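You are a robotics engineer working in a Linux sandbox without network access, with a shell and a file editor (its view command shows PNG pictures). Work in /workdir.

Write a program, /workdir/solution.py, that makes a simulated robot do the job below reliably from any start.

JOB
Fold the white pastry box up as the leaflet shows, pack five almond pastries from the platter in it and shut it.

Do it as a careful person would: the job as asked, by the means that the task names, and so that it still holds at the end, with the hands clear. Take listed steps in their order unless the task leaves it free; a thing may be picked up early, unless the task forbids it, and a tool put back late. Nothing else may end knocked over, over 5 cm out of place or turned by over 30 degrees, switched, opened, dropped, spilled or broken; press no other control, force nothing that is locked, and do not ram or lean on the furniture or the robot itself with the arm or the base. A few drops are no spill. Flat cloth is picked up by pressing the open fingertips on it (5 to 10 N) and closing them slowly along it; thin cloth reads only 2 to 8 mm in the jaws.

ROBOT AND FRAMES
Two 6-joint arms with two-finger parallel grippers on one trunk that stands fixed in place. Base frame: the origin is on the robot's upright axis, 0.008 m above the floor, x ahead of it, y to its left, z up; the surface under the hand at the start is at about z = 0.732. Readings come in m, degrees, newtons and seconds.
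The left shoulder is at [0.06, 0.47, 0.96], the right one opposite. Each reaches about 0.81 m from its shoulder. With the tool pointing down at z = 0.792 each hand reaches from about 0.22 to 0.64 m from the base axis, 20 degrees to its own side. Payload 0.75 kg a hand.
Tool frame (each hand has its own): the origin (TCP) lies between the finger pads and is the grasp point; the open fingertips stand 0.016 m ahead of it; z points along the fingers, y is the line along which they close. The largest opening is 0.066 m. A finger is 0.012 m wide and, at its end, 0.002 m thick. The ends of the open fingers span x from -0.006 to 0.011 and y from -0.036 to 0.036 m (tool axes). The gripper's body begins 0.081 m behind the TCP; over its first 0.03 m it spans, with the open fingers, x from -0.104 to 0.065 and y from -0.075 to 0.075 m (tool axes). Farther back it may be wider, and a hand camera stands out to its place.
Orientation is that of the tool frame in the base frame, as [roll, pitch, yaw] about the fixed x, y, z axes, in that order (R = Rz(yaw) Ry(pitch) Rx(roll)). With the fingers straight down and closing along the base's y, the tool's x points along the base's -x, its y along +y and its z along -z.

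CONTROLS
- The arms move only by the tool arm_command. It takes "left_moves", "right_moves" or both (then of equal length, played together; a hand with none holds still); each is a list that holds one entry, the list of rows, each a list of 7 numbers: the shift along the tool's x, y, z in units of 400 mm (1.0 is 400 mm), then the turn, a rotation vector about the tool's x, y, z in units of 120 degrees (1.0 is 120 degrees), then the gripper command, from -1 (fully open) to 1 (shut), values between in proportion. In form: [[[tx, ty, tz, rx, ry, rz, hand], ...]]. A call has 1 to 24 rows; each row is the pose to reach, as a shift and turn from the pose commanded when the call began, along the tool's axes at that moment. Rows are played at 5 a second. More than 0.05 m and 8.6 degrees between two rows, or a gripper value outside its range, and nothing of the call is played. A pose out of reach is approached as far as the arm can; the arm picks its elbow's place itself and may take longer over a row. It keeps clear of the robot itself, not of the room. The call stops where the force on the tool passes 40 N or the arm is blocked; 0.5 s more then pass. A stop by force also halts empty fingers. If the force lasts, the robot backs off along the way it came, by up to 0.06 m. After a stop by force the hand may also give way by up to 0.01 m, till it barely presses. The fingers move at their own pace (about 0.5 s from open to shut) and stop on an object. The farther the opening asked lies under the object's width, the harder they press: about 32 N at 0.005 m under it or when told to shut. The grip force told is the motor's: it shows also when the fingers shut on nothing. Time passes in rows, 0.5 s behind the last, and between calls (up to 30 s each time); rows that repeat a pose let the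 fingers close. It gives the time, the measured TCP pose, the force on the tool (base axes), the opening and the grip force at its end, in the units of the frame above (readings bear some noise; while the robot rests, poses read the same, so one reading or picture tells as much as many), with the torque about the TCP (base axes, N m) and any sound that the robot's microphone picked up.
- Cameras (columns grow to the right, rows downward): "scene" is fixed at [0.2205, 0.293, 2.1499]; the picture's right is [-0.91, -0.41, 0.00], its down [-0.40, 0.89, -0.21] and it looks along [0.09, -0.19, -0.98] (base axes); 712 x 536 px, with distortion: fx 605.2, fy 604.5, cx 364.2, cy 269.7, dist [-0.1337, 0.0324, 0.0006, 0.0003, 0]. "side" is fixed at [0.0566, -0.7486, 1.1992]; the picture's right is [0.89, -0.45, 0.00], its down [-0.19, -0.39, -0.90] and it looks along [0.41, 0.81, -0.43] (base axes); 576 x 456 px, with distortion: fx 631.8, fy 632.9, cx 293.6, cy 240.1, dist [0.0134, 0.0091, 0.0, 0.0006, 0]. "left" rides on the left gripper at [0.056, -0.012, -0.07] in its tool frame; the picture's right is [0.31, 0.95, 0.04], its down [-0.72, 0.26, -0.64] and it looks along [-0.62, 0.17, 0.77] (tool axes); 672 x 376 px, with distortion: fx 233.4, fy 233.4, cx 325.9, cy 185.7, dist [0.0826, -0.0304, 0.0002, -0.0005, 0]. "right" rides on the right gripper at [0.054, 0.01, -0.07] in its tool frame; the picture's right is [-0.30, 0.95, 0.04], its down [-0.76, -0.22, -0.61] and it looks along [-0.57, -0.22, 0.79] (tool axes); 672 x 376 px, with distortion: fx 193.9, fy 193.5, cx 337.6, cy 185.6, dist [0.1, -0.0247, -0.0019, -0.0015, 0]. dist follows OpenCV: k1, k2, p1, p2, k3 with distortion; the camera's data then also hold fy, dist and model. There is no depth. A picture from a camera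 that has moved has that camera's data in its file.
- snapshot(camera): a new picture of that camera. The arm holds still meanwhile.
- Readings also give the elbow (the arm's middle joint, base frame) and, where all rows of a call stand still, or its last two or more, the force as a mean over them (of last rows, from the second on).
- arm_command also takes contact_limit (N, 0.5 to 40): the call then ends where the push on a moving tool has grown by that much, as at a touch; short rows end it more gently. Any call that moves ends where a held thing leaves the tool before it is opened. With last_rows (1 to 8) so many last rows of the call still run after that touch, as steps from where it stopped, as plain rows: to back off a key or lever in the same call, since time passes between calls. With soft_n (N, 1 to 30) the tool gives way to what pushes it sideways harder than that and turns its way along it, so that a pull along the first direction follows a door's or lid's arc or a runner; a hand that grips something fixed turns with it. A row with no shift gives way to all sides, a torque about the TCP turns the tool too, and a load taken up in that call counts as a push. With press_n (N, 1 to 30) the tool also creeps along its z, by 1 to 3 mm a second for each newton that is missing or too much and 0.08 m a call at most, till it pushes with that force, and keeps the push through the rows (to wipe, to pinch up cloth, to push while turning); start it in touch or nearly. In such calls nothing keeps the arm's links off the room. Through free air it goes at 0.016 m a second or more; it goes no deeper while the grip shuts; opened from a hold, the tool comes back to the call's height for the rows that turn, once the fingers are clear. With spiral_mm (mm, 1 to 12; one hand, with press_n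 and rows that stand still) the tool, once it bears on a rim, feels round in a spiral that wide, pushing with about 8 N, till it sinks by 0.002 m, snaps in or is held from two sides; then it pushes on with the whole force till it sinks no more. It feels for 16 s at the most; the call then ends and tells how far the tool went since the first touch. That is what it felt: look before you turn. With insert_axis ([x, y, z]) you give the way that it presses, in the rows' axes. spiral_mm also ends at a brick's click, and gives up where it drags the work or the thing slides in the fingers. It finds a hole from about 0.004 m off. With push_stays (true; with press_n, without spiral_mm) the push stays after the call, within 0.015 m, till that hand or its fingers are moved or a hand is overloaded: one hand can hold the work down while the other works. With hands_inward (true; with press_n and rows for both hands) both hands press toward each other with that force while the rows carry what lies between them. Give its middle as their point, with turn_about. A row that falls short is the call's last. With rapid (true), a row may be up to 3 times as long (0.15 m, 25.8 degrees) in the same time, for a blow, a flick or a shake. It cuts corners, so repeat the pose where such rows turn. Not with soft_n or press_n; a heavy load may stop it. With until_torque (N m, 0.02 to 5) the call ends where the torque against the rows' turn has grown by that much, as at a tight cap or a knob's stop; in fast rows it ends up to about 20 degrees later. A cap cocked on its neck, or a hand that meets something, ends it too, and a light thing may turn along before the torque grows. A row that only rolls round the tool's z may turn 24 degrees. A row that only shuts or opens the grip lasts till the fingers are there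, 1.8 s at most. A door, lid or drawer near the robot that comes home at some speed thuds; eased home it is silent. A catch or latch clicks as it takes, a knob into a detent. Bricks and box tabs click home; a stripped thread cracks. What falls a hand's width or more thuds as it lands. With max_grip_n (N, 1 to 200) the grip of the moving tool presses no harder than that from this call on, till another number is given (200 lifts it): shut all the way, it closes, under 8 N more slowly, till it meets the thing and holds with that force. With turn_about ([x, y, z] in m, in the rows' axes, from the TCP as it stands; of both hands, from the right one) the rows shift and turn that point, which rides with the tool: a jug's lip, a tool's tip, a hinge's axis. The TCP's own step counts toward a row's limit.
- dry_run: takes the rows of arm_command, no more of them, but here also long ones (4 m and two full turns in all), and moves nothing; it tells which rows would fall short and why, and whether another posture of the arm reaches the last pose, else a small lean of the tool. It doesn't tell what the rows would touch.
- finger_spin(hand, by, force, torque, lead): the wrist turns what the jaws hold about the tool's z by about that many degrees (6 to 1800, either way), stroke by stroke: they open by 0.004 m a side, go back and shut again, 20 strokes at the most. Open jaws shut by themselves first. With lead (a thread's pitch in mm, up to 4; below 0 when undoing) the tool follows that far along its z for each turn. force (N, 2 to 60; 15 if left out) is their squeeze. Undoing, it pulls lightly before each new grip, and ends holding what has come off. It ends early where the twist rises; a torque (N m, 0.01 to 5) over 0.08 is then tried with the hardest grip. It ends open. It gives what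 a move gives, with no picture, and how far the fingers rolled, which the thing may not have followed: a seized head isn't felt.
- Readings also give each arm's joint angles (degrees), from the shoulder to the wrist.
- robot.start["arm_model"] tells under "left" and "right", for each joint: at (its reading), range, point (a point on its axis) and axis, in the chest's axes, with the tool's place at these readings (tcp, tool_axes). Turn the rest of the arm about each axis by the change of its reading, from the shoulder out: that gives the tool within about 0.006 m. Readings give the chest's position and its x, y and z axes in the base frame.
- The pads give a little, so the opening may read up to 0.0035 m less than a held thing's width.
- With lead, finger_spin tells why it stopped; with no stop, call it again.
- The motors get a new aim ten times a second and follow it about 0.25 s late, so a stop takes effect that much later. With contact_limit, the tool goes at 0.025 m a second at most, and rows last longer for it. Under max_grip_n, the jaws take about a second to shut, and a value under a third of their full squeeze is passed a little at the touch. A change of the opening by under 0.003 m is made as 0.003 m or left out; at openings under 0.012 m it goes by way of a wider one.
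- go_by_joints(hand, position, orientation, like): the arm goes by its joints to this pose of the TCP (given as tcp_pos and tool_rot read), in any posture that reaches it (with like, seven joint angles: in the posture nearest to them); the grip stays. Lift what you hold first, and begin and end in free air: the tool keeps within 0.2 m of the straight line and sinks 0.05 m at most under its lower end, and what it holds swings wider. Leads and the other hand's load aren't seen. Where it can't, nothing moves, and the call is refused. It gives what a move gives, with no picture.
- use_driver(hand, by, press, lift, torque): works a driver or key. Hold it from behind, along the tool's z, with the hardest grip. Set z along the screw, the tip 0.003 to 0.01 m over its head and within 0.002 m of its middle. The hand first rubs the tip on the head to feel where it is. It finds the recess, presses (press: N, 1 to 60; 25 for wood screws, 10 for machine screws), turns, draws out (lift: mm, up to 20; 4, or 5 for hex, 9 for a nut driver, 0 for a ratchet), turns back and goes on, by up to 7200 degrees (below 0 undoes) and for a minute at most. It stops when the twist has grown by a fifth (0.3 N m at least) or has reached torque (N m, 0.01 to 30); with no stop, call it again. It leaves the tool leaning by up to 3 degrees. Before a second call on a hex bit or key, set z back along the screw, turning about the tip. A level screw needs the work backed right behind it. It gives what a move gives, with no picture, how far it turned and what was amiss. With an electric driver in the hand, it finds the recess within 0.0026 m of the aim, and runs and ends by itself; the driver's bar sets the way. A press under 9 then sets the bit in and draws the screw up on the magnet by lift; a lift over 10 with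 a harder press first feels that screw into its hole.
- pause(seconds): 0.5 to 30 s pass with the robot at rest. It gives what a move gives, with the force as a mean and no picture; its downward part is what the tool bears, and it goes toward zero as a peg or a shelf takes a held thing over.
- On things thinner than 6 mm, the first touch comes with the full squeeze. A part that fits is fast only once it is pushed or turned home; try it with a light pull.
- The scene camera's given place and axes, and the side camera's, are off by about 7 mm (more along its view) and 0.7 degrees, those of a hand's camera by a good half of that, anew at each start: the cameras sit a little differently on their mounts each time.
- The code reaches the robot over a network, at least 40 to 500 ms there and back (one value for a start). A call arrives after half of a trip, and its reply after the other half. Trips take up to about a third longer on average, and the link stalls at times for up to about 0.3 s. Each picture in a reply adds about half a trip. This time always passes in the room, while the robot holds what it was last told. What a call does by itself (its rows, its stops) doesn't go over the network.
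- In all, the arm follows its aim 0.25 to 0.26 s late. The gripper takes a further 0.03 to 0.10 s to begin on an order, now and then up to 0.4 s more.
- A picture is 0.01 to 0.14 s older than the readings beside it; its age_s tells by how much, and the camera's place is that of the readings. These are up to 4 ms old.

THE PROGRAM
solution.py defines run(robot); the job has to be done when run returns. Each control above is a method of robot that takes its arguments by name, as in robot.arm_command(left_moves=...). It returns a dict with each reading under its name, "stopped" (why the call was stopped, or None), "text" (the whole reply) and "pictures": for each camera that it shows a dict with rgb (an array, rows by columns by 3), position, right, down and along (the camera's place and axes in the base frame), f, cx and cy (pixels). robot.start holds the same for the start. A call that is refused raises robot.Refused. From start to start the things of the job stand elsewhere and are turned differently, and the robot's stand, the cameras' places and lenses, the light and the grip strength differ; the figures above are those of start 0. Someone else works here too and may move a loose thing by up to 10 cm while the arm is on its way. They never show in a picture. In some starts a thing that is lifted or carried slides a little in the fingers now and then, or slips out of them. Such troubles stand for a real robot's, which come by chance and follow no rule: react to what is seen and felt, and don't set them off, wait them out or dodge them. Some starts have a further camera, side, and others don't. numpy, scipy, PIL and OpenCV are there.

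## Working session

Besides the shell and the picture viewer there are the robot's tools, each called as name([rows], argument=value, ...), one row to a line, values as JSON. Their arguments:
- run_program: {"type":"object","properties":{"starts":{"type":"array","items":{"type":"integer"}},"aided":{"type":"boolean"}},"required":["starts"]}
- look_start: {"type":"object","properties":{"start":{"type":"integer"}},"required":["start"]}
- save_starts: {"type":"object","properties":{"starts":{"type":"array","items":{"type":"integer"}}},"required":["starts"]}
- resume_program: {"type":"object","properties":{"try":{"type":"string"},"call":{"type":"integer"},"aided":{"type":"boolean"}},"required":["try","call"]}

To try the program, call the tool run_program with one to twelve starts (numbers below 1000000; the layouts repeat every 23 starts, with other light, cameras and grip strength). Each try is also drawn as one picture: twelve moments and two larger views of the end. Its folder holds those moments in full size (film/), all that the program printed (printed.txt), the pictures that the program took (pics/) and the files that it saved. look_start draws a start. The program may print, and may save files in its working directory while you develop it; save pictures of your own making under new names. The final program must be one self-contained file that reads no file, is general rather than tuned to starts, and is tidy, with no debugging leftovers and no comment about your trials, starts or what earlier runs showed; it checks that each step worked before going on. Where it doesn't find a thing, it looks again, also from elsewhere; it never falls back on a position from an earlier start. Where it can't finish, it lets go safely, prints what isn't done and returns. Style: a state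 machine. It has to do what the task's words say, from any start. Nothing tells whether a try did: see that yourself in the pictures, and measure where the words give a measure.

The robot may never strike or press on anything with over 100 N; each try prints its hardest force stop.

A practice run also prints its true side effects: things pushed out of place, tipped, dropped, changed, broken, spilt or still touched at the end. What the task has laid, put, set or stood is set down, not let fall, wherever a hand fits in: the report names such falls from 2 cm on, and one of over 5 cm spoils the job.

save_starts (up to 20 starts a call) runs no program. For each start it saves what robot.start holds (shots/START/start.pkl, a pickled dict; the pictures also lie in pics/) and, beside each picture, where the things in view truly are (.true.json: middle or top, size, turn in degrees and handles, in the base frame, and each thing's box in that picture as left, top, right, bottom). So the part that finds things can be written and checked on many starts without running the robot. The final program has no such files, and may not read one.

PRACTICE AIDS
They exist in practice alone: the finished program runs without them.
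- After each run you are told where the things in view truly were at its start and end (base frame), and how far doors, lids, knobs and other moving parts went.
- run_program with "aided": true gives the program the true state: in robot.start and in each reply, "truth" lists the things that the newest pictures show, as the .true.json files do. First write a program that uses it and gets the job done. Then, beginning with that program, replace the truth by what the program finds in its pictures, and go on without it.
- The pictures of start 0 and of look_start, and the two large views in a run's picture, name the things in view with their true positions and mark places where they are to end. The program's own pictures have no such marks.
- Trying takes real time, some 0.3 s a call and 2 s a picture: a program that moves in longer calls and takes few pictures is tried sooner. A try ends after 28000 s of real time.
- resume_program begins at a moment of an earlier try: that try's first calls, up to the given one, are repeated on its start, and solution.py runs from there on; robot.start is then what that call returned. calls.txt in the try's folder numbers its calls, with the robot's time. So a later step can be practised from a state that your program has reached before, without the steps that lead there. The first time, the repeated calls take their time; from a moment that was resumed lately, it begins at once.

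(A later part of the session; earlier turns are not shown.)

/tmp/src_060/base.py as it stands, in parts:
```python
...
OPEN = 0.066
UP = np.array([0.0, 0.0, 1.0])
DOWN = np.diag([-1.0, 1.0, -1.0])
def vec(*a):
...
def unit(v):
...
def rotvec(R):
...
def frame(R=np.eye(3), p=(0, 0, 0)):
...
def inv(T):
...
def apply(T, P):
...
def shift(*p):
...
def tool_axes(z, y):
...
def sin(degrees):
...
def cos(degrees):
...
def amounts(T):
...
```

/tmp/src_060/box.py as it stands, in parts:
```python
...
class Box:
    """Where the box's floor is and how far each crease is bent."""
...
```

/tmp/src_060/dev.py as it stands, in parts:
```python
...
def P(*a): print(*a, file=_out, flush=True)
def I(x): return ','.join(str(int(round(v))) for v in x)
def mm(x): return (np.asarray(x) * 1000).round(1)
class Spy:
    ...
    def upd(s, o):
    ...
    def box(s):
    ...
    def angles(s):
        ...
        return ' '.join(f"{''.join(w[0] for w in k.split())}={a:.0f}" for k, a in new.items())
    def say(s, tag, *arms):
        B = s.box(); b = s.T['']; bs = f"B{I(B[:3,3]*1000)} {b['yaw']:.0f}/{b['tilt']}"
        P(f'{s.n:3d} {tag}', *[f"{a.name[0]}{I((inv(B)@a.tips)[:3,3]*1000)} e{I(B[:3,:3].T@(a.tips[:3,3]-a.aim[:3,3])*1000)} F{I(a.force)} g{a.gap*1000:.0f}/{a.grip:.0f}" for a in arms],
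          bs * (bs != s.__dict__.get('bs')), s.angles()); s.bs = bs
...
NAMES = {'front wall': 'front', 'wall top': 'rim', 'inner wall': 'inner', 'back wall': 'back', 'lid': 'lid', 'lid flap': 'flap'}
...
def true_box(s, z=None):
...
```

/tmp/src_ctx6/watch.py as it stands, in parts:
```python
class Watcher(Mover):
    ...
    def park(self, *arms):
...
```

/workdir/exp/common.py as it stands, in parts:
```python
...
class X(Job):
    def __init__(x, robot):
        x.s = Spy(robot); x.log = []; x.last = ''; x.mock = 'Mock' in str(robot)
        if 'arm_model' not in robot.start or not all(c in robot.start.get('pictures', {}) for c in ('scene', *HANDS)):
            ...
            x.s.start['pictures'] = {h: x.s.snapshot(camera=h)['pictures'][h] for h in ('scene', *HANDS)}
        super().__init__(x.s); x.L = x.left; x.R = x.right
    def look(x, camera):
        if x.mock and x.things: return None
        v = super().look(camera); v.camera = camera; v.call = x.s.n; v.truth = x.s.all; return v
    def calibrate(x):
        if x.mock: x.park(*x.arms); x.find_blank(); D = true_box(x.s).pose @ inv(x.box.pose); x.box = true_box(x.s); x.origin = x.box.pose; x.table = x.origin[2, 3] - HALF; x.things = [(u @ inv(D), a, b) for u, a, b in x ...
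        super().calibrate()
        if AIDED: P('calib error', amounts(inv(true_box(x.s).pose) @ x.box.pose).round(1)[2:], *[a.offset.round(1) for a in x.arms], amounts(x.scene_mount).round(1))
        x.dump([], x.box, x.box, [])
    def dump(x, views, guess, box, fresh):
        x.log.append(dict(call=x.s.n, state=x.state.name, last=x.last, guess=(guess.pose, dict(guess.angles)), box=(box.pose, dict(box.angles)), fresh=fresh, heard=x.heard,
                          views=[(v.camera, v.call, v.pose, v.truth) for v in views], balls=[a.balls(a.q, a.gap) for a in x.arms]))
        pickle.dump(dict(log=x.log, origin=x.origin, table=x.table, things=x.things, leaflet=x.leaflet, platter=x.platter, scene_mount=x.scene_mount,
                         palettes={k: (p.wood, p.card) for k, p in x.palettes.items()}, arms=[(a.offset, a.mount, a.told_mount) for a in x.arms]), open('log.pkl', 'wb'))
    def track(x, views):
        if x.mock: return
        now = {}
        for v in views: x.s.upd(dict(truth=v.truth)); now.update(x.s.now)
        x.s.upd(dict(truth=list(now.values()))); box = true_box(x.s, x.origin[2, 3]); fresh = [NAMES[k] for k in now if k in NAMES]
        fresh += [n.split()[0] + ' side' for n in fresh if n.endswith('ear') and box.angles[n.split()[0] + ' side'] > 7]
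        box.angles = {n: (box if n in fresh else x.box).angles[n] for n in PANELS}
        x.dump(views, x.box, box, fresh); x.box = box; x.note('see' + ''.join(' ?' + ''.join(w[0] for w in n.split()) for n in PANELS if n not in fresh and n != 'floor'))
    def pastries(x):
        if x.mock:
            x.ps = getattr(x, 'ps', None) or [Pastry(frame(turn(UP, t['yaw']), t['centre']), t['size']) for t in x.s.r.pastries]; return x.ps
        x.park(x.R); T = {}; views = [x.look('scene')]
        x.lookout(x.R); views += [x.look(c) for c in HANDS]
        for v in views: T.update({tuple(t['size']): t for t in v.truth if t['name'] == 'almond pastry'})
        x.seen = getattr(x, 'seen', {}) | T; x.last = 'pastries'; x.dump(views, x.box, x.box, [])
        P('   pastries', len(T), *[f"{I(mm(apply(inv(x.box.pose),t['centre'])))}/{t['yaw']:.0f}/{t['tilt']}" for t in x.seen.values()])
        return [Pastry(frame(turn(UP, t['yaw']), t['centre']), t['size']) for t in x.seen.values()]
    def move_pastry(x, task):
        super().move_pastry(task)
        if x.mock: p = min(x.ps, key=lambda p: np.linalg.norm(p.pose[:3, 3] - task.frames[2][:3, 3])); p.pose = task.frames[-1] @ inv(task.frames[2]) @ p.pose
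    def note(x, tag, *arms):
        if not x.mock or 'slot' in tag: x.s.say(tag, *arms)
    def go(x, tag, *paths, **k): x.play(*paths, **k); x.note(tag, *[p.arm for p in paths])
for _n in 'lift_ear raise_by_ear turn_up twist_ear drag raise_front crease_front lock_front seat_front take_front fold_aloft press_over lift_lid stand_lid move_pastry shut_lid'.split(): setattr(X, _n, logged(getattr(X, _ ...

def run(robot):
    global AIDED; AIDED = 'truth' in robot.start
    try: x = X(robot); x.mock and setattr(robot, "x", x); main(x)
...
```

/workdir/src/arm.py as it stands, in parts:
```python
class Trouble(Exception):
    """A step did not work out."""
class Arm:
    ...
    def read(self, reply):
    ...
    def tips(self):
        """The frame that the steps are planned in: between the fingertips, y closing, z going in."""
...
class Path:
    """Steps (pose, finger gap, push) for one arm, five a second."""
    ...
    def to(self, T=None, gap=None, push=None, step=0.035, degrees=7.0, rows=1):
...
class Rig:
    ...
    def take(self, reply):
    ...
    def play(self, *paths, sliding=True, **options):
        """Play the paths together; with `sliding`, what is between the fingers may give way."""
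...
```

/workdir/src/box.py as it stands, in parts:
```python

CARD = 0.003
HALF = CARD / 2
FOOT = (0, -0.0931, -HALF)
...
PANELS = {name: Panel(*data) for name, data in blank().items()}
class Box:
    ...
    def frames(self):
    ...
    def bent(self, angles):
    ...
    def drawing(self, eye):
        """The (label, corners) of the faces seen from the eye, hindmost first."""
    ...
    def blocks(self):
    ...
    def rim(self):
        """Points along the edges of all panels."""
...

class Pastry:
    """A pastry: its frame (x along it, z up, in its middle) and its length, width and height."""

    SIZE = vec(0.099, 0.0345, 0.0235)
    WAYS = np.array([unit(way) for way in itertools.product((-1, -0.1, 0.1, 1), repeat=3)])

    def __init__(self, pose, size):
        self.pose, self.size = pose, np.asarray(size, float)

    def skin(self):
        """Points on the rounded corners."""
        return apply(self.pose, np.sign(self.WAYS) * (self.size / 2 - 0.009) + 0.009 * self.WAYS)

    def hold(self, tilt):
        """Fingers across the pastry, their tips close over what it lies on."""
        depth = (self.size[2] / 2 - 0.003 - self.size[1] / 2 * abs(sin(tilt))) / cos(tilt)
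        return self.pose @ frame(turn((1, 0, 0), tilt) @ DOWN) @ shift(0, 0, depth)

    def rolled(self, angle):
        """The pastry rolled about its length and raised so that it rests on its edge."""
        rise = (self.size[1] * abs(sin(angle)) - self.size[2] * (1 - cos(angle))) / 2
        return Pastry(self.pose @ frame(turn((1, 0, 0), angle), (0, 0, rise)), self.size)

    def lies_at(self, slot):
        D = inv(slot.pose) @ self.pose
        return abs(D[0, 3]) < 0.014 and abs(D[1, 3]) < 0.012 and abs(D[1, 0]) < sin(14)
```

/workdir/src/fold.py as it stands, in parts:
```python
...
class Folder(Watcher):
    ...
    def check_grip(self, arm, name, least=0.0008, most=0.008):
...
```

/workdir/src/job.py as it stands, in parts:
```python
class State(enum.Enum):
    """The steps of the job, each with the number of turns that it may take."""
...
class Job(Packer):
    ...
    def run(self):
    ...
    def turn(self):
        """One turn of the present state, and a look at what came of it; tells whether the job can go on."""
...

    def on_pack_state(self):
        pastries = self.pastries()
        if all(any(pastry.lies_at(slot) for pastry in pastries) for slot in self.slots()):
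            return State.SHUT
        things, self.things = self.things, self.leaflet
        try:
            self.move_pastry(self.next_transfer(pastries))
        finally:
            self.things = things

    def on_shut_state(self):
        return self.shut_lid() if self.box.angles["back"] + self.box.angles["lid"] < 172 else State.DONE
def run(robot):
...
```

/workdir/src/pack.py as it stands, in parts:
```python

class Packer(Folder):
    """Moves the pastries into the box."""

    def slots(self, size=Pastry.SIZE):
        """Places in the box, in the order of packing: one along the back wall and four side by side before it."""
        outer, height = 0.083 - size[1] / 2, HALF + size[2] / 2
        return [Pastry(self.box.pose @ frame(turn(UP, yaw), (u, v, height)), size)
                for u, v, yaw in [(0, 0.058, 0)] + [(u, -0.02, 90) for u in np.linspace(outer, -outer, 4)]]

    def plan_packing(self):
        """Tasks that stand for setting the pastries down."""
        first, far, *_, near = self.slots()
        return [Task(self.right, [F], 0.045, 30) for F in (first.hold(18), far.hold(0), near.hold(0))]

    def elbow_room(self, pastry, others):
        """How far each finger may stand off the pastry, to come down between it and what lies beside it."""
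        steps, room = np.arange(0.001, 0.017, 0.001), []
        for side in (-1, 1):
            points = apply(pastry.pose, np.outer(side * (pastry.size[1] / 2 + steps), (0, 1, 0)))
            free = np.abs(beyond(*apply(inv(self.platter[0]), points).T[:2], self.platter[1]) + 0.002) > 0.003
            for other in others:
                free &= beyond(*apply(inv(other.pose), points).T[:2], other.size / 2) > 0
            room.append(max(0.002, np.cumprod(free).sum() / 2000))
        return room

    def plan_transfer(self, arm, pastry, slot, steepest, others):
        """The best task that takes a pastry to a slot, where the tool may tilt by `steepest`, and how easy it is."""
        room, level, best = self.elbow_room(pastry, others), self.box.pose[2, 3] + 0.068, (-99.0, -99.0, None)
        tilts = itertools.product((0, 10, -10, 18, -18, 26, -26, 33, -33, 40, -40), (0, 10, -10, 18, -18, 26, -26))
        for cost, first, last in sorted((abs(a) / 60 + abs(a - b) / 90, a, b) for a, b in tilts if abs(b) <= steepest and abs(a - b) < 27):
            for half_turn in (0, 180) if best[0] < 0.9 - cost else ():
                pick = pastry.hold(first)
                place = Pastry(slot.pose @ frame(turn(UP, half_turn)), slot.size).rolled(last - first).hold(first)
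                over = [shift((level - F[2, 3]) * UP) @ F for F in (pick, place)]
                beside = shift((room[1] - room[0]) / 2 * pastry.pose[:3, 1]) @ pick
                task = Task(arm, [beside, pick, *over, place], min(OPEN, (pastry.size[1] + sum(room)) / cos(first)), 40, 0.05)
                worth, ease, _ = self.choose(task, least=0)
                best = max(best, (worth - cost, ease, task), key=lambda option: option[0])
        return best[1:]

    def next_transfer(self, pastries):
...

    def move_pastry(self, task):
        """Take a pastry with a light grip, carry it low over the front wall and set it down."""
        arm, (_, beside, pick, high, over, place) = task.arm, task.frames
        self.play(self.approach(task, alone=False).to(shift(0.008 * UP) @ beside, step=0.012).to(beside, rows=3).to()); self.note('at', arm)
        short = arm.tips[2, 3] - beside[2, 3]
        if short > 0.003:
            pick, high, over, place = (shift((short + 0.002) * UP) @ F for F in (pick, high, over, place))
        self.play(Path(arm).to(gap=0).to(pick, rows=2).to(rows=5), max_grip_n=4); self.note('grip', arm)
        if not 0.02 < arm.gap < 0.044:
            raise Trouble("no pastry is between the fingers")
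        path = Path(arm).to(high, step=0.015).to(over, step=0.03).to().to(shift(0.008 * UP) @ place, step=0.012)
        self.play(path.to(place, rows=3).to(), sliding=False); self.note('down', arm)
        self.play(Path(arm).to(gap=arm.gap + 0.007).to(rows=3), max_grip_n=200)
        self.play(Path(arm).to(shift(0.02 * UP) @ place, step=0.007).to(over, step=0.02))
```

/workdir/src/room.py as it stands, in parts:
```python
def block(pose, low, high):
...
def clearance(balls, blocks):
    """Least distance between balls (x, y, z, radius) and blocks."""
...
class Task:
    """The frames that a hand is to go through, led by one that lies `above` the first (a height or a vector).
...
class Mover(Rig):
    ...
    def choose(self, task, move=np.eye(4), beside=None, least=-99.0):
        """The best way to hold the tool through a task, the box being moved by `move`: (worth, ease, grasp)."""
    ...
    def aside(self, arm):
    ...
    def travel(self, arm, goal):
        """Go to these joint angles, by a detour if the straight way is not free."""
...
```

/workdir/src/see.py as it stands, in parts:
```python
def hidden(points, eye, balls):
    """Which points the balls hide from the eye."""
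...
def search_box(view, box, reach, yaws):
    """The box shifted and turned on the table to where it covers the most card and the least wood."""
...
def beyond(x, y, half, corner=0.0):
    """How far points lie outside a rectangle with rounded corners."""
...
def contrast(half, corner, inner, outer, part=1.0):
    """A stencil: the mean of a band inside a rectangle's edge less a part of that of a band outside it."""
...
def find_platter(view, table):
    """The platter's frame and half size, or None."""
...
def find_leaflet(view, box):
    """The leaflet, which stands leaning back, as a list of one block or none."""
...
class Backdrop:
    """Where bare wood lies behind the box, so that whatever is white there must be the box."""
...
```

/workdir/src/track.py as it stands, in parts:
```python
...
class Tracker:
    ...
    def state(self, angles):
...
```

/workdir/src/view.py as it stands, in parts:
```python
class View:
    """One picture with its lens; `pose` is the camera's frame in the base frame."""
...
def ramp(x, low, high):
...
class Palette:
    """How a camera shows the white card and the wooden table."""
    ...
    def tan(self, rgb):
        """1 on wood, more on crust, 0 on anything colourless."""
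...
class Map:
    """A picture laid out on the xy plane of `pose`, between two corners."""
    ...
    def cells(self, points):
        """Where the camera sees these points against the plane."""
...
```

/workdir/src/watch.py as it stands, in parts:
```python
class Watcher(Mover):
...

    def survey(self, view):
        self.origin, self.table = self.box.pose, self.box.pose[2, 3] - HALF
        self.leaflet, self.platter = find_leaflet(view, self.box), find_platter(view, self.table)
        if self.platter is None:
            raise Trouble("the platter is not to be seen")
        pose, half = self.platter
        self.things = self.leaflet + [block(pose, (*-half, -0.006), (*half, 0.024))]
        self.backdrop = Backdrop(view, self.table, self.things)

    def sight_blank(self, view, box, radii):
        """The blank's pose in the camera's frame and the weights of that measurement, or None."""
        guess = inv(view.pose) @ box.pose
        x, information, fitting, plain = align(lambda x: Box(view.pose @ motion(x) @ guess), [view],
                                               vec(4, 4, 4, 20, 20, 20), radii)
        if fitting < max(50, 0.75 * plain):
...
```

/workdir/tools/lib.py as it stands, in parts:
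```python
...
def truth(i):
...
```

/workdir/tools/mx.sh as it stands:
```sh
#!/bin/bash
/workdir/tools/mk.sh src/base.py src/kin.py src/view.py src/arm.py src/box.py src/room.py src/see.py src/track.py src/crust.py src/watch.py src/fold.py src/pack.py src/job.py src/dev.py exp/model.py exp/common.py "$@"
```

View /tmp/m.png

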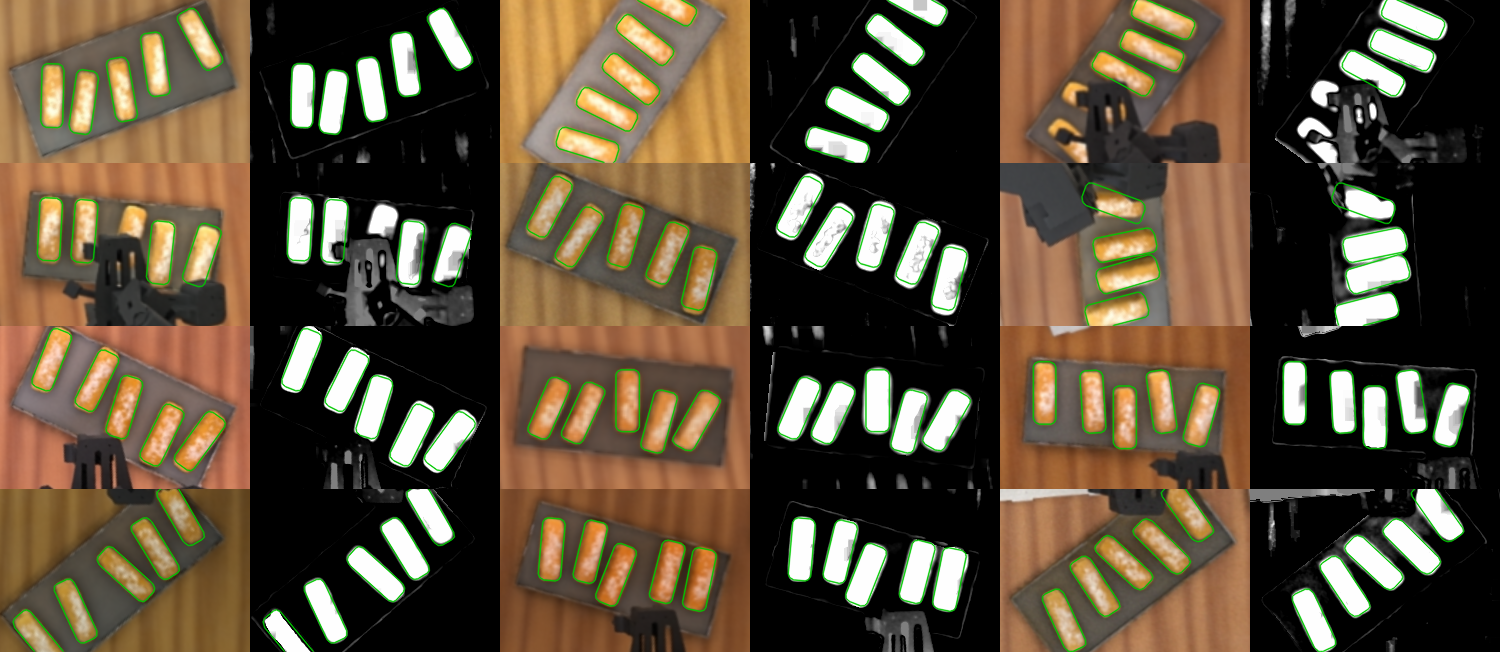

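```bash
cd /workdir && cat > src/crust.py <<'E'


class Crust:
    """What one picture shows of the pastries."""

    def __init__(self, view, box, platter):
        self.view, self.platter = view, platter
        self.faces, self.level = box.drawing(view.pose[:3, 3]), box.pose[2, 3] + 0.002 + Pastry.HEIGHT / 2
        chart = Map(view, platter[0], -platter[1], platter[1], 0.004)
        self.tint = np.clip(np.percentile(np.r_[0, chart.tan[chart.bright > 0.22]], 30), -0.3, 0.4)

    def evidence(self, chart, others):
        """1 on a pastry, -1 on what lies under one, and about 0 where one could be hidden."""
        labels, wood = chart.draw(self.faces), self.view.palette.wood
        on_platter = beyond(*np.moveaxis(chart.onto(self.platter[0]), -1, 0), self.platter[1]) < 0
        covered = ndimage.binary_erosion((labels > 0) | on_platter, iterations=int(0.007 / chart.cell), border_value=1)
        unlike = np.linalg.norm(chart.rgb - wood * np.minimum(1.08, chart.rgb @ wood / (wood @ wood))[..., None], axis=-1)
        found = ramp(chart.tan - self.tint * on_platter, 0.3, 0.9) * np.maximum(covered, ramp(unlike / np.linalg.norm(wood), 0.06, 0.14))
        found = np.maximum(found, ndimage.grey_closing(found, int(0.022 / chart.cell)) * ramp(chart.bright, 0.65, 0.85))
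        evidence = found - (1 - found) * (labels < 2) * ramp(chart.bright, 0.15, 0.3)
        return np.where(self.cover(chart, *others), np.float32(-0.1), evidence)

    def cover(self, chart, *pastries):
        image = np.zeros(chart.tan.shape, np.float32)
        for pastry in pastries:
            cv2.fillConvexPoly(image, cv2.convexHull(np.round(16 * chart.cells(pastry.skin())).astype(np.int32)), 1, shift=4)
        return image

    def fit(self, pastry, others, reach):
        """The pastry moved by up to `reach` to where it is seen, and how fully it is seen there."""
        pose = frame(tool_axes(UP, pastry.pose[:3, 1]), (*pastry.pose[:2, 3], self.level))
        chart = Map(self.view, pose, (-0.085, -0.055), (0.085, 0.055), 0.001)
        evidence, options = self.evidence(chart, others), []
        for yaw in range(-9, 10):
            turned = pose @ frame(turn(UP, yaw))
            stencil = cv2.blur(self.cover(chart, Pastry(turned)), (13, 5))
            score, move = chart.match(evidence, stencil, reach)
            options.append((Pastry(move @ turned), (score - abs(yaw)) / stencil.sum()))
        return max(options, key=lambda option: option[1])

    def refit(self, pastries, others=()):
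        """These pastries, each where it is seen if it is, and whether it is."""
        pastries, seen = list(pastries), [False] * len(pastries)
        for reach, k in itertools.product((0.01, 0.005), range(len(pastries))):
            pastry, share = self.fit(pastries[k], [*others, *pastries[:k], *pastries[k + 1:]], reach)
            seen[k] = share > 0.45
            pastries[k] = pastry if seen[k] else pastries[k]
        return pastries, seen

    def search(self, known, expected, middle):
        """The known pastries, the expected ones that are seen, and further ones that are seen round `middle`."""
        pastries = known + list(itertools.compress(*self.refit(expected, known)))
        chart = Map(self.view, shift(*middle[:2], self.level), (-0.27, -0.33), (0.27, 0.33), 0.0025)
        while len(pastries) < PASTRIES:
            score, pose = chart.find(self.evidence(chart, pastries), contrast(Pastry.HALF, 0.008, 1, 0.007, 0.5), 0.07, range(0, 180, 5))
            pastry, share = self.fit(Pastry(pose), pastries, 0.004)
            if score < 0.75 or share < 0.6:
                break
            pastries.append(pastry)
        return pastries[:PASTRIES]
E
python3 - <<'E'
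exec(open('/workdir/tools/ed.py').read())
cut('src/box.py','class Pastry:',None,'''class Pastry:
    """A pastry's frame: x along it, z up, in its middle."""

    LENGTH, WIDTH, HEIGHT = 0.099, 0.0345, 0.0235
    HALF = vec(LENGTH, WIDTH, HEIGHT) / 2
    WAYS = np.array([unit(way) for way in itertools.product((-1, -0.1, 0.1, 1), repeat=3)])

    def __init__(self, pose):
        self.pose = pose

    def skin(self):
        """Points on the rounded corners."""
        return apply(self.pose, np.sign(self.WAYS) * (self.HALF - 0.009) + 0.009 * self.WAYS)

    def hold(self, tilt):
        """Fingers across the pastry, their tips close over what it lies on."""
        depth = (self.HEIGHT / 2 - 0.003 - self.WIDTH / 2 * abs(sin(tilt))) / cos(tilt)
        return self.pose @ frame(turn((1, 0, 0), tilt) @ DOWN) @ shift(0, 0, depth)

    def rolled(self, angle):
        """The pastry rolled about its length and raised so that it rests on its edge."""
        rise = (self.WIDTH * abs(sin(angle)) - self.HEIGHT * (1 - cos(angle))) / 2
        return Pastry(self.pose @ frame(turn((1, 0, 0), angle), (0, 0, rise)))

    def lies_at(self, other):
        D = inv(other.pose) @ self.pose
        return abs(D[0, 3]) < 0.016 and abs(D[1, 3]) < 0.013 and abs(D[1, 0]) < sin(14)
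''')
sub('src/box.py','CARD = 0.003\n','PASTRIES = 5\nCARD = 0.003\n')
cut('src/watch.py','    def survey(self, view):','    def sight_blank','''    def survey(self, view):
        self.origin, self.table = self.box.pose, self.box.pose[2, 3] - HALF
        self.leaflet = find_leaflet(view, self.box)
        self.locate_platter(view)
        self.backdrop = Backdrop(view, self.table, self.things)

    def locate_platter(self, view):
        platter = find_platter(view, self.table)
        if platter is None:
            raise Trouble("the platter is not to be seen")
        self.platter = pose, half = platter
        self.things[:] = self.leaflet + [block(pose, (*-half, -0.006), (*half, 0.024))]

''')
open('/workdir/src/pack.py','w').write('''

class Packer(Folder):
    """Moves the pastries into the box."""

    def __init__(self, robot):
        super().__init__(robot)
        self.pastries = []

    def slots(self):
        """Places in the box, in the order of packing: one along the back wall and four side by side before it."""
        return [Pastry(self.box.pose @ frame(turn(UP, yaw), (u, v, HALF + Pastry.HEIGHT / 2)))
                for u, v, yaw in [(0, 0.058, 0)] + [(u, -0.02, 90) for u in np.linspace(0.066, -0.066, PASTRIES - 1)]]

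    def plan_packing(self):
        """Tasks that stand for setting the pastries down."""
        first, far, *_, near = self.slots()
        return [Task(self.right, [F], 0.045, 30) for F in (first.hold(18), far.hold(0), near.hold(0))]

    def overhead_views(self):
        """One after another: the scene camera's view, and steep views of the box and of the platter from the right hand."""
        arm = self.right
        self.park(*self.arms)
        view = self.look("scene")
        self.locate_platter(view)
        yield view
        for pose in (self.box.pose, self.platter[0]):
            for slope, heading in itertools.product((85, 70, 55), range(90, -270, -30)):
                q = self.sighting(arm, pose[:3, 3], heading, slope, 0.25, 0)
                if q is not None and self.ease(arm, [q], OPEN, self.box.blocks(), True, self.aside(arm)) == 1:
                    self.travel(arm, q)
                    self.take(self.robot.pause(seconds=0.5))
                    yield self.look(arm.name)
                    break

    def find_pastries(self):
        found, middle = [], (self.box.pose[:3, 3] + self.platter[0][:3, 3]) / 2
        for view in self.overhead_views():
            expected = [pastry for pastry in self.pastries if not any(pastry.lies_at(other) for other in found)]
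            found = Crust(view, self.box, self.platter).search(found, expected, middle)
            if len(found) == PASTRIES:
                break
        self.pastries = found

    def packed(self, pastry):
        """Whether the pastry lies in the box, clear of where the wings go."""
        u, v, _ = np.abs(apply(inv(self.box.pose), pastry.skin())).max(0)
        return u < 0.101 and v < 0.092

    def elbow_room(self, pastry):
        """How far each finger may stand off the pastry, to come down between it and what lies beside it."""
        steps, room = np.arange(0.001, 0.017, 0.001), []
        for side in (-1, 1):
            points = apply(pastry.pose, np.outer(side * (Pastry.WIDTH / 2 + steps), (0, 1, 0)))
            free = np.abs(beyond(*apply(inv(self.platter[0]), points).T[:2], self.platter[1]) + 0.002) > 0.003
            for other in set(self.pastries) - {pastry}:
                free &= beyond(*apply(inv(other.pose), points).T[:2], Pastry.HALF) > 0
            room.append(max(0.002, np.cumprod(free).sum() / 2000))
        return room

    def plan_transfer(self, arm, n, k):
        """The best task that takes pastry n to slot k, and how easy it is."""
        pastry, slot, steepest = self.pastries[n], self.slots()[k], 26 if k < 3 else 10
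        room, level, best = self.elbow_room(pastry), self.box.pose[2, 3] + 0.068, (-99.0, -99.0, None)
        tilts = itertools.product((0, 10, -10, 18, -18, 26, -26, 33, -33, 40, -40), (0, 10, -10, 18, -18, 26, -26))
        for cost, first, last in sorted((abs(a) / 60 + abs(a - b) / 90, a, b) for a, b in tilts if abs(b) <= steepest and abs(a - b) < 27):
            for half_turn in (0, 180) if best[0] < 0.9 - cost else ():
                pick = pastry.hold(first)
                place = Pastry(slot.pose @ frame(turn(UP, half_turn))).rolled(last - first).hold(first)
                over = [shift((level - F[2, 3]) * UP) @ F for F in (pick, place)]
                beside = shift((room[1] - room[0]) / 2 * pastry.pose[:3, 1]) @ pick
                task = Task(arm, [beside, pick, *over, place], min(OPEN, (Pastry.WIDTH + sum(room)) / cos(first)), 40, 0.05)
                worth, ease, _ = self.choose(task, least=0)
                best = max(best, (worth - cost, ease, task), key=lambda option: option[0])
        return best[1:]

    def next_transfer(self):
        """The arm, the pastry and the slot that come next.

        A slot beyond the right hand's reach is filled by the left, with a pastry that was laid in a later slot.
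        """
        places = [next((k for k, slot in enumerate(self.slots()) if pastry.lies_at(slot)), PASTRIES) for pastry in self.pastries]

        def urgency(n):
            middle = self.pastries[n].pose[:3, 3]
            return np.abs(apply(inv(self.box.pose), middle)).max() < 0.11, np.linalg.norm(middle - self.right.chain.shoulder)

        for n in sorted(range(len(places)), key=urgency, reverse=True):
            for k, arm in itertools.product(sorted(set(range(places[n])) - set(places)), self.arms[::-1]):
                if self.plan_transfer(arm, n, k)[0] > 0.2:
                    return arm, n, k
        raise Trouble("no further pastry is in sight and in reach")

    def pack_one(self):
        """Bring a hand over the next pastry, look at it from there, and move it."""
        arm, n, k = self.next_transfer()
        self.play(self.approach(self.plan_transfer(arm, n, k)[1], alone=False))
        self.pastries, seen = Crust(self.look(arm.name), self.box, self.platter).refit(self.pastries)
        task = self.plan_transfer(arm, n, k)[1]
        if not seen[n] or task is None:
            raise Trouble("the pastry is not where it was")
        self.note(f'slot {k} {arm.name} gap {task.gap:.3f} tilt {np.degrees(np.arcsin([task.frames[2][2, 1], task.frames[-1][2, 1]])).round()}')
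        self.move_pastry(task)
        self.pastries[n] = self.slots()[k]

''' + open('/tmp/src_060/pack.py').read()[:0] + '''    def move_pastry(self, task):
        """Take a pastry with a light grip, carry it low over the front wall and set it down."""
        arm, (_, beside, pick, high, over, place) = task.arm, task.frames
        self.play(self.approach(task, alone=False).to(shift(0.008 * UP) @ beside, step=0.012).to(beside, rows=3).to()); self.note('at', arm)
        short = arm.tips[2, 3] - beside[2, 3]
        if short > 0.003:
            pick, high, over, place = (shift((short + 0.002) * UP) @ F for F in (pick, high, over, place))
        self.play(Path(arm).to(gap=0).to(pick, rows=2).to(rows=5), max_grip_n=4); self.note('grip', arm)
        self.check_grip(arm, "pastry", 0.018, 0.044)
        self.play(Path(arm).to(high, step=0.015).to(over, step=0.03).to(), sliding=False); self.note('carried', arm)
        self.check_grip(arm, "pastry", 0.018, 0.044)
        self.play(Path(arm).to(shift(0.008 * UP) @ place, step=0.012).to(place, rows=3).to(), sliding=False); self.note('down', arm)
        self.play(Path(arm).to(gap=arm.gap + 0.007).to(rows=3), max_grip_n=200)
        self.play(Path(arm).to(shift(0.02 * UP) @ place, step=0.007).to(over, step=0.02))
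''')
cut('src/job.py','    def on_pack_state','    def on_shut_state','''    def on_pack_state(self):
        self.find_pastries()
        if sum(map(self.packed, self.pastries)) == PASTRIES:
            return State.SHUT
        platter = self.things.pop()
        try:
            self.pack_one()
        finally:
            self.things.append(platter)

''')
cut('exp/common.py','    def look(x, camera):','for _n in','''    def look(x, camera):
        if x.mock and x.things: return None
        v = super().look(camera); v.camera = camera; v.call = x.s.n; v.truth = x.s.all; x.views = (x.views + [v])[-4:]; return v
    def calibrate(x):
        if x.mock:
            x.park(*x.arms); x.find_blank(); D = true_box(x.s).pose @ inv(x.box.pose); x.box = true_box(x.s); x.origin = x.box.pose; x.table = x.origin[2, 3] - HALF; x.things = [(u @ inv(D), a, b) for u, a, b in x.things]; x.leaflet = x.things[:-1]; x.platter = (D @ x.platter[0], x.platter[1])
            w = np.zeros((376, 672), np.float32); w[5:150, 5:-5] = 1; w[150:-5, 300:400] = 1; x.windows = dict(left=w, right=w); return
        super().calibrate()
        if AIDED: x.bias = true_box(x.s).pose @ inv(x.box.pose); P('calib error', amounts(inv(true_box(x.s).pose) @ x.box.pose).round(1)[2:])
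        x.views = []; x.dump('calib', x.box)
    def dump(x, kind, guess, **more):
        x.log.append(dict(call=x.s.n, state=x.state.name, last=x.last, kind=kind, guess=(guess.pose, dict(guess.angles)), fit=(x.box.pose, dict(x.box.angles)), heard=x.heard, presses=x.presses, gap=x.R.gap, platter=x.platter,
                          pastries=[p.pose for p in x.pastries], views=[(v.camera, v.call, v.pose, v.truth) for v in x.views], tips=[a.tips for a in x.arms], **more)); x.views = []
        pickle.dump(dict(log=x.log, origin=x.origin, table=x.table, things=x.things, leaflet=x.leaflet, platter=x.platter, scene_mount=x.scene_mount, bias=x.bias, windows={k: (w[::8, ::8] > .5) for k, w in x.windows.items()},
                         palettes={k: (p.wood, p.card) for k, p in x.palettes.items()}, arms=[(a.offset, a.mount, a.told_mount) for a in x.arms]), open('log.pkl', 'wb'))
    def track(x, views):
        if x.mock: return
        guess, seen, now, more = x.box.bent({}), dict(x.seen.angles), {}, {}
        try: super().track(views)
        finally:
            S = lambda n: ''.join(w[0] for w in n.split()) if ' ' in n else n
            if AIDED:
                for v in views: x.s.upd(dict(truth=v.truth)); now.update(x.s.now)
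                x.s.upd(dict(truth=list(now.values()))); box = true_box(x.s, (x.bias @ x.origin)[2, 3]); fresh = [NAMES[k] for k in now if k in NAMES]
                fresh += [n.split()[0] + ' side' for n in fresh if n.endswith('ear') and box.angles[n.split()[0] + ' side'] > 7]
                more = dict(box=(inv(x.bias) @ box.pose, {n: (box if n in fresh else x.box).angles[n] for n in PANELS}), fresh=fresh)
                x.note(f'see m{x.misfit:.3f} d{I(amounts(inv(box.pose) @ x.bias @ x.box.pose)[2:5])}' + ''.join(f' {S(n)}{x.box.angles[n] - box.angles[n]:+.0f}' for n in set(fresh) if abs(x.box.angles[n] - box.angles[n]) > 4.5))
            else: P(f'{x.s.n:3d} see m{x.misfit:.3f} B{I(x.box.pose[:2, 3] * 1000)} {rotvec(x.box.pose[:3, :3])[2]:.0f}', *[f'{S(n)}={a:.0f}' for n, a in x.box.angles.items() if abs(a - seen[n]) > 3])
            x.views = views; x.dump('track', guess, seen=seen, misfit=x.misfit, **more)
    def confirm(x):
        if x.mock: return
        x.views = []
        try: super().confirm()
        finally: x.dump('confirm', x.box)
    def compare(x, kind):
        T = [t for v in x.views for t in v.truth if t['name'] == 'almond pastry']; out = []
        for p in x.pastries:
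            t = min(T, key=lambda t: np.linalg.norm(t['centre'] - p.pose[:3, 3]), default=None); D = t and inv(frame(turn(UP, t['yaw']), t['centre'])) @ x.bias @ p.pose
            out.append(I(mm(apply(inv(x.box.pose), p.pose[:3, 3]))[:2]) + (f"({I(mm(D[:2, 3]))}/{(rotvec(D[:3, :3])[2] + 90) % 180 - 90:.0f}{'T%d' % t['tilt'] * (t['tilt'] > 4)})" if t and np.abs(D[:2, 3]).max() < .025 else ''))
        P(f'{x.s.n:3d} {kind}', len(x.views), *out); x.dump(kind, x.box)
    def find_pastries(x):
        if x.mock: x.park(*x.arms); x.pastries = x.pastries or [Pastry(frame(turn(UP, t['yaw']), t['centre'])) for t in x.s.r.pastries]; return
        super().find_pastries(); x.compare('pastries')
    def move_pastry(x, task):
        x.mock or x.compare('hover'); super().move_pastry(task)
    def note(x, tag, *arms):
        if tag == 'carried' and not x.mock: x.views = []; x.look(arms[0].name); x.dump('carried', x.box)
        if (not x.mock or 'slot' in tag) and not tag.startswith('sight ['): x.s.say(tag, x.box.pose, *arms)
    def go(x, tag, *paths, **k): x.play(*paths, **k); x.note(tag, *[p.arm for p in paths])
''')
sub('exp/common.py',"x.log = []; x.last = '';","x.log = []; x.last = ''; x.views = []; x.bias = np.eye(4); x.misfit = 0;")
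sub('exp/common.py',"        super().__init__(x.s);","        if x.mock: Crust.__init__ = lambda *a: None; Crust.refit = lambda s, ps: (ps, [True] * 5)\n        super().__init__(x.s);")
cut('src/dev.py','    def say(s, tag, *arms):','        P(f\'{s.n:3d} {tag}\'','''    def say(s, tag, B, *arms):
        b = s.T.get(''); bs = f"B{I(s.box()[:3,3]*1000)} {b['yaw']:.0f}/{b['tilt']}" if b else ''
''')
E
tools/mx.sh exp/all.py && time tools/mockall.sh 2 0
```

```text
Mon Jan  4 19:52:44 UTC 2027
== 2 mock ok 388 calls 1032 s
raise_front;drag 412,219/2;raise_front;crease_front;lock_front;drag 356,93/-1;lock_front;seat_front;take_front 379,86/-16;present 0.8 2 391,93,772 20,3,15;present 0.8 1 410,79,763 14,-2,-18;present 0.8 1 357,92,757 10,0,-1;present 0.8 1 358,93,741 0,0,-2;near wing;far wing;drag 348,73/5;lift_lid;stand_lid;slot 0 right t [10. 26.];slot 1 right t [ 0. 18.]  ;slot 2 right t [0. 0.]  ;slot 3 right t [0. 0.]  ;slot 4 right t [0. 0.]  ;shut_lid;

== 0 mock ok 70 calls 152 s
drag 360,159/4;drag 348,163/4;far side;! there is no room for the hand;! there is no room for the hand;! there is no room for the hand;! there is no room for the hand;! there is no room for the hand;! there is no room for the hand;! there is no room for the hand;! there is no room for the hand;! there is no room for the hand;! there is no room for the hand;! there is no room for the hand;! there is no room for the hand;! there is no room for the hand;! there is no room for the hand;! there is no room for the hand;! there is no room for the hand;! there is no room for the hand;! there is no room for the hand;! there is no room for the hand;! there is no room for the hand;Not done: folding the

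real	0m27.646s
user	0m49.203s
sys	0m0.220s
```

```bash
cd /workdir && head -8 /tmp/mock0/out.txt; tools/mockall.sh 1 3 4 5 6 7 8 9 10 11 | sed -E 's/(! there is no room for the hand;)+/!NOROOM;/; s/present //g; s/ right t/R/g; s/ left t/L/g; s/slot //g; s/  +//g'
```

```text
  3 t4 >> lift_ear near back ear
  3 t4 >> lift_ear far back ear
  3 t4 >> drag 360,159/4
 10 t20 >> lift_ear near back ear
 10 t20 >> lift_ear far back ear
 17 t38 >> raise_by_ear far
 17 t38 >> drag 348,163/4
 23 t51 >> raise_by_ear far
== 1 mock ok 391 calls 1041 s
raise_front;drag 403,240/-2;raise_front;crease_front;lock_front;drag 348,144/14;lock_front;seat_front;take_front 372,144/-1;0.8 2 415,124,769 11,1,13;0.8 2 353,133,789 24,3,14;0.8 2 370,146,774 14,1,10;0.8 1 354,137,751 0,0,7;near wing;drag 373,127/1;near wing;far wing;drag 353,54/-7;lift_lid;stand_lid;0R [-26. -26.];1R [-10. -10.];2R [0. 0.];3R [0. 0.];4R [0. 0.];shut_lid;

== 3 mock ok 412 calls 1081 s
raise_front;drag 427,215/5;raise_front;crease_front;lock_front;drag 441,126/26;lock_front;seat_front;drag 465,71/18;take_front 489,72/3;0.8 1 461,84,756 11,2,23;0.8 1 505,75,758 13,1,8;0.8 1 466,76,754 11,2,17;0.8 1 466,63,737 0,0,14;near wing;far wing;drag 476,46/-4;lift_lid;stand_lid;1R [0. -18.];0L [-18. -18.];1R [ 0. 18.];2R [ 0. 10.];3R [0. 0.];4R [0. 0.];shut_lid;

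== 4 mock ok 182 calls 485 s
raise_front;drag 420,276/-8;raise_front;crease_front;lock_front;! there is no room for the hands;lock_front;! there is no room for the hands;lock_front;! there is no room for the hands;lock_front;! there is no room for the hands;lock_front;! there is no room for the hands;lock_front;! there is no room for the hands;lock_front;! there is no room for the hands;lock_front;! there is no room for the hands;lock_front;! there is no room for the hands;lock_front;! there is no room for the hands;lock_front;! there is no room for the hands;Not done: locking the inner wall, folding the wings and the flap, raising the lid, packing the pastries, shutting the box;

== 5 mock ok 397 calls 1051 s
raise_front;crease_front;lock_front;drag 397,156/17;lock_front;seat_front;drag 377,127/14;take_front 402,127/-1;0.8 2 413,97,774 14,2,15;0.8 1 386,122,788 24,3,12;0.8 1 385,126,767 10,1,12;0.8 1 381,126,751 0,0,12;near wing;drag 413,118/5;near wing;far wing;drag 383,67/0;lift_lid;stand_lid;0R [0. -26.];1R [ 0. 10.];2R [0. 0.];3R [0. 0.];4R [0. 0.];shut_lid;

== 6 mock ok 400 calls 1060 s
raise_front;drag 414,215/3;raise_front;crease_front;lock_front;drag 376,132/23;lock_front;seat_front;take_front 400,135/7;0.8 2 434,108,754 10,2,19;0.8 1 398,130,779 26,4,16;0.8 1 379,119,773 22,4,23;0.8 2 401,110,738 0,0,15;near wing;drag 409,107/11;near wing;far wing;drag 389,68/-0;lift_lid;stand_lid;0R [ 0. 26.];1R [0. 0.];2R [0. 0.];3R [0. 0.];4R [0. 0.];shut_lid;

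== 7 mock ok 393 calls 1045 s
raise_front;crease_front;lock_front;drag 401,130/3;lock_front;seat_front;drag 412,102/16;take_front 436,102/1;0.8 2 421,114,766 15,2,16;0.8 1 421,105,780 25,3,15;0.8 1 414,101,757 10,1,16;0.8 1 412,101,741 0,0,16;near wing;drag 419,98/13;near wing;far wing;drag 410,103/-3;lift_lid;stand_lid;1R [-10. -10.];0L [0. 0.];1R [ 0. 18.];2R [0. 0.];3R [0. 0.];4R [0. 0.];shut_lid;

== 8 mock ok 409 calls 1081 s
raise_front;drag 404,205/12;raise_front;crease_front;lock_front;drag 354,144/14;lock_front;seat_front;take_front 379,143/-1;0.6 2 416,104,783 21,3,14;0.8 1 360,136,787 24,3,12;0.8 2 375,138,770 13,1,12;0.8 1 360,136,749 0,0,9;near wing;drag 384,134/4;near wing;far wing;drag 369,75/5;lift_lid;stand_lid;0R [0. -26.];1R [ 0. 10.];2R [0. 0.];3R [0. 0.];4R [0. 0.];shut_lid;

== 9 mock ok 410 calls 1085 s
raise_front;drag 389,161/20;raise_front;crease_front;drag 369,178/15;crease_front;lock_front;drag 352,141/17;lock_front;seat_front;take_front 376,141/2;0.8 2 422,120,770 14,2,17;0.8 2 360,138,787 24,3,15;0.8 1 356,127,783 22,4,18;0.8 2 394,118,748 0,0,8;near wing;far wing;drag 368,71/6;lift_lid;stand_lid;0R [ 0. 26.];1R [ 0. 10.];2R [0. 0.];3R [0. 0.];4R [0. 0.];shut_lid;

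== 10 mock ok 397 calls 1056 s
raise_front;drag 398,200/17;raise_front;crease_front;lock_front;drag 372,128/21;lock_front;seat_front;take_front 396,130/6;0.8 2 430,103,759 10,2,17;0.8 1 411,119,780 23,2,10;0.8 1 377,111,777 21,4,21;0.8 2 400,112,743 0,0,14;near wing;drag 408,109/11;near wing;far wing;drag 378,59/6;lift_lid;stand_lid;0R [ 0. 18.];1R [0. -10.];2R [0. 0.];3R [0. 0.];4R [0. 0.];shut_lid;

== 11 mock ok 400 calls 1059 s
raise_front;drag 415,222/6;raise_front;crease_front;lock_front;drag 368,128/16;lock_front;seat_front;take_front 392,128/1;0.5 2 351,194,750 10,0,1;0.8 2 393,124,775 26,2,11;0.8 1 382,125,752 11,1,12;0.8 1 372,122,734 0,0,12;near wing;drag 392,118/4;near wing;far wing;drag 358,69/7;lift_lid;stand_lid;0R [-40. -26.];1R [26. 26.];2R [0. 0.];3R [0. 0.];4R [0. 0.];shut_lid;
```

```bash
cd /workdir && sed -n 9,14p /tmp/mock0/out.txt; grep -B4 -m1 "no room" /tmp/mock4/out.txt; cat > exp/dbg.py <<'E'
def main(x):
    mr = x.make_room
    def make_room(*tasks):
        try: mr(*tasks)
        except Stuck:
            if x.s.n < 30: raise
            here = x.box.pose; rim = apply(inv(here), x.box.rim()); P('STUCK at', I(mm(here[:2, 3])), I(rotvec(here[:3, :3])), 'origin', I(mm(x.origin[:2, 3])), I(rotvec(x.origin[:3, :3])), 'platter', I(mm(x.platter[0][:2, 3])), I(rotvec(x.platter[0][:3, :3])))
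            for dx in range(-90, 121, 30):
                row = []
                for dy in range(-200, 161, 40):
                    o = []
                    for yaw in range(-45, 46, 9):
                        pose = shift(dx / 1000, dy / 1000, 0) @ here @ frame(turn(UP, yaw)); sp = clearance(np.pad(apply(pose, rim), ((0, 0), (0, 1))), x.BODY + x.things)
                        if sp > .008: o.append((min(x.choose(t, pose @ inv(here), least=-1)[1] for t in tasks), -abs(yaw), yaw))
                    row.append('   .    ' if not o else '   x    ' if max(o)[0] < -1 else f'{max(o)[0]:4.1f}/{max(o)[2]:<3d}')
                P(f'{dx:4d}', *row)
            raise SystemError
    x.make_room = make_room; x.run()
E
tools/mx.sh exp/dbg.py; tools/mockall.sh 0 4 >/dev/null; grep -A8 STUCK /tmp/mock{0,4}/out.txt -h
```

```text
 31 t72 >> turn_up far side
 39 t96 >> lift_ear near back ear
While folding the sides up: there is no room for the hand
 40 t98 >> lift_ear near back ear
While folding the sides up: there is no room for the hand
 42 t102 >> lift_ear near back ear
120 t334 >> drag 420,276/-8
127 t350 >> raise_front
141 t390 >> crease_front
151 t425 >> lock_front
While locking the inner wall: there is no room for the hands
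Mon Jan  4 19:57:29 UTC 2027
STUCK at 348,163 0,0,4 origin 383,141 0,0,4 platter 496,-266 0,0,20
 -90    x        x        x        x        x        x        x        x        x        x    
 -60    x        x        x        x        x        x        x        x        x        x    
 -30    .        x        x        x        x        x        x        x        x        x    
   0    .        x        x        x        x        x        x        x        x        x    
  30    .        x        x        x        x        x        x        x        x     -0.9/-9 
  60    .        .     -0.2/9   -0.2/9   -0.2/9      .        .        .        .      0.2/0  
  90    .        .        .        .        .        .        .        .        .        .    
 120    .        .        .        .        .        .        .        .        .        .    
--
STUCK at 420,276 0,0,-8 origin 452,270 0,0,10 platter 551,-155 0,0,158
 -90    .      0.7/18   0.2/18     x        x        x        x        x        x        x    
 -60    .      0.0/18   0.2/36     x        x        x        x        x        x        x    
 -30    .        .      0.2/36     x        x        x        x        x        x        x    
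   0    .        .        x        x        x        x        x        x        x        x    
  30    .        .        x        x        x        x        x        x        x        x    
  60    .        .        x        x        x        x        x        x        x        x    
  90    .        .        x        x        x        x        x        x        x        x    
 120    .        .        .        x        x        x        x        x        x        x    
```

```bash
cd /workdir && cat > /tmp/tab.py <<'E'
exec(open('/workdir/tools/data.py').read())
ims=[]
for i in range(12):
    s=start(i); T=truth(i); b=[t for t in T if t['name'].strip()=='white pastry box'][0]; z=b['centre'][2]-HALF
    v=View(s['pictures']['scene']); v.palette=Palette(Map(v,shift(0,0,z),(0.25,-0.35),(0.62,0.55),0.005).rgb)
    box=search_box(v,Box(shift(.42,.15,z+HALF)),.25,range(-48,49,2))
    c=Map(v,box.pose@frame(turn(UP,-90)),(-.75,-.5),(.85,.65),.0042); im=c.rgb[...,::-1].astype(np.uint8).copy()
    for p in [(0.06,.47,z),(0.06,-.47,z)]: cv2.circle(im,tuple(c.cells(vec(*p)).astype(int)),4,(0,0,255),-1)
    cv2.circle(im,tuple(c.cells(vec(0.06,-.47,z)).astype(int)),int(.6/.0042),(0,255,0),1)
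    cv2.polylines(im,[c.cells(apply(box.pose,[(-.065,-.35,0),(.16,-.35,0),(.16,.14,0),(-.065,.14,0)])).astype(np.int32)],True,(255,0,0))
    ims.append(im[::-1])
grid([ims[k:k+4] for k in range(0,12,4)])
E
python3 /tmp/tab.py
```

```text
(no output)
```

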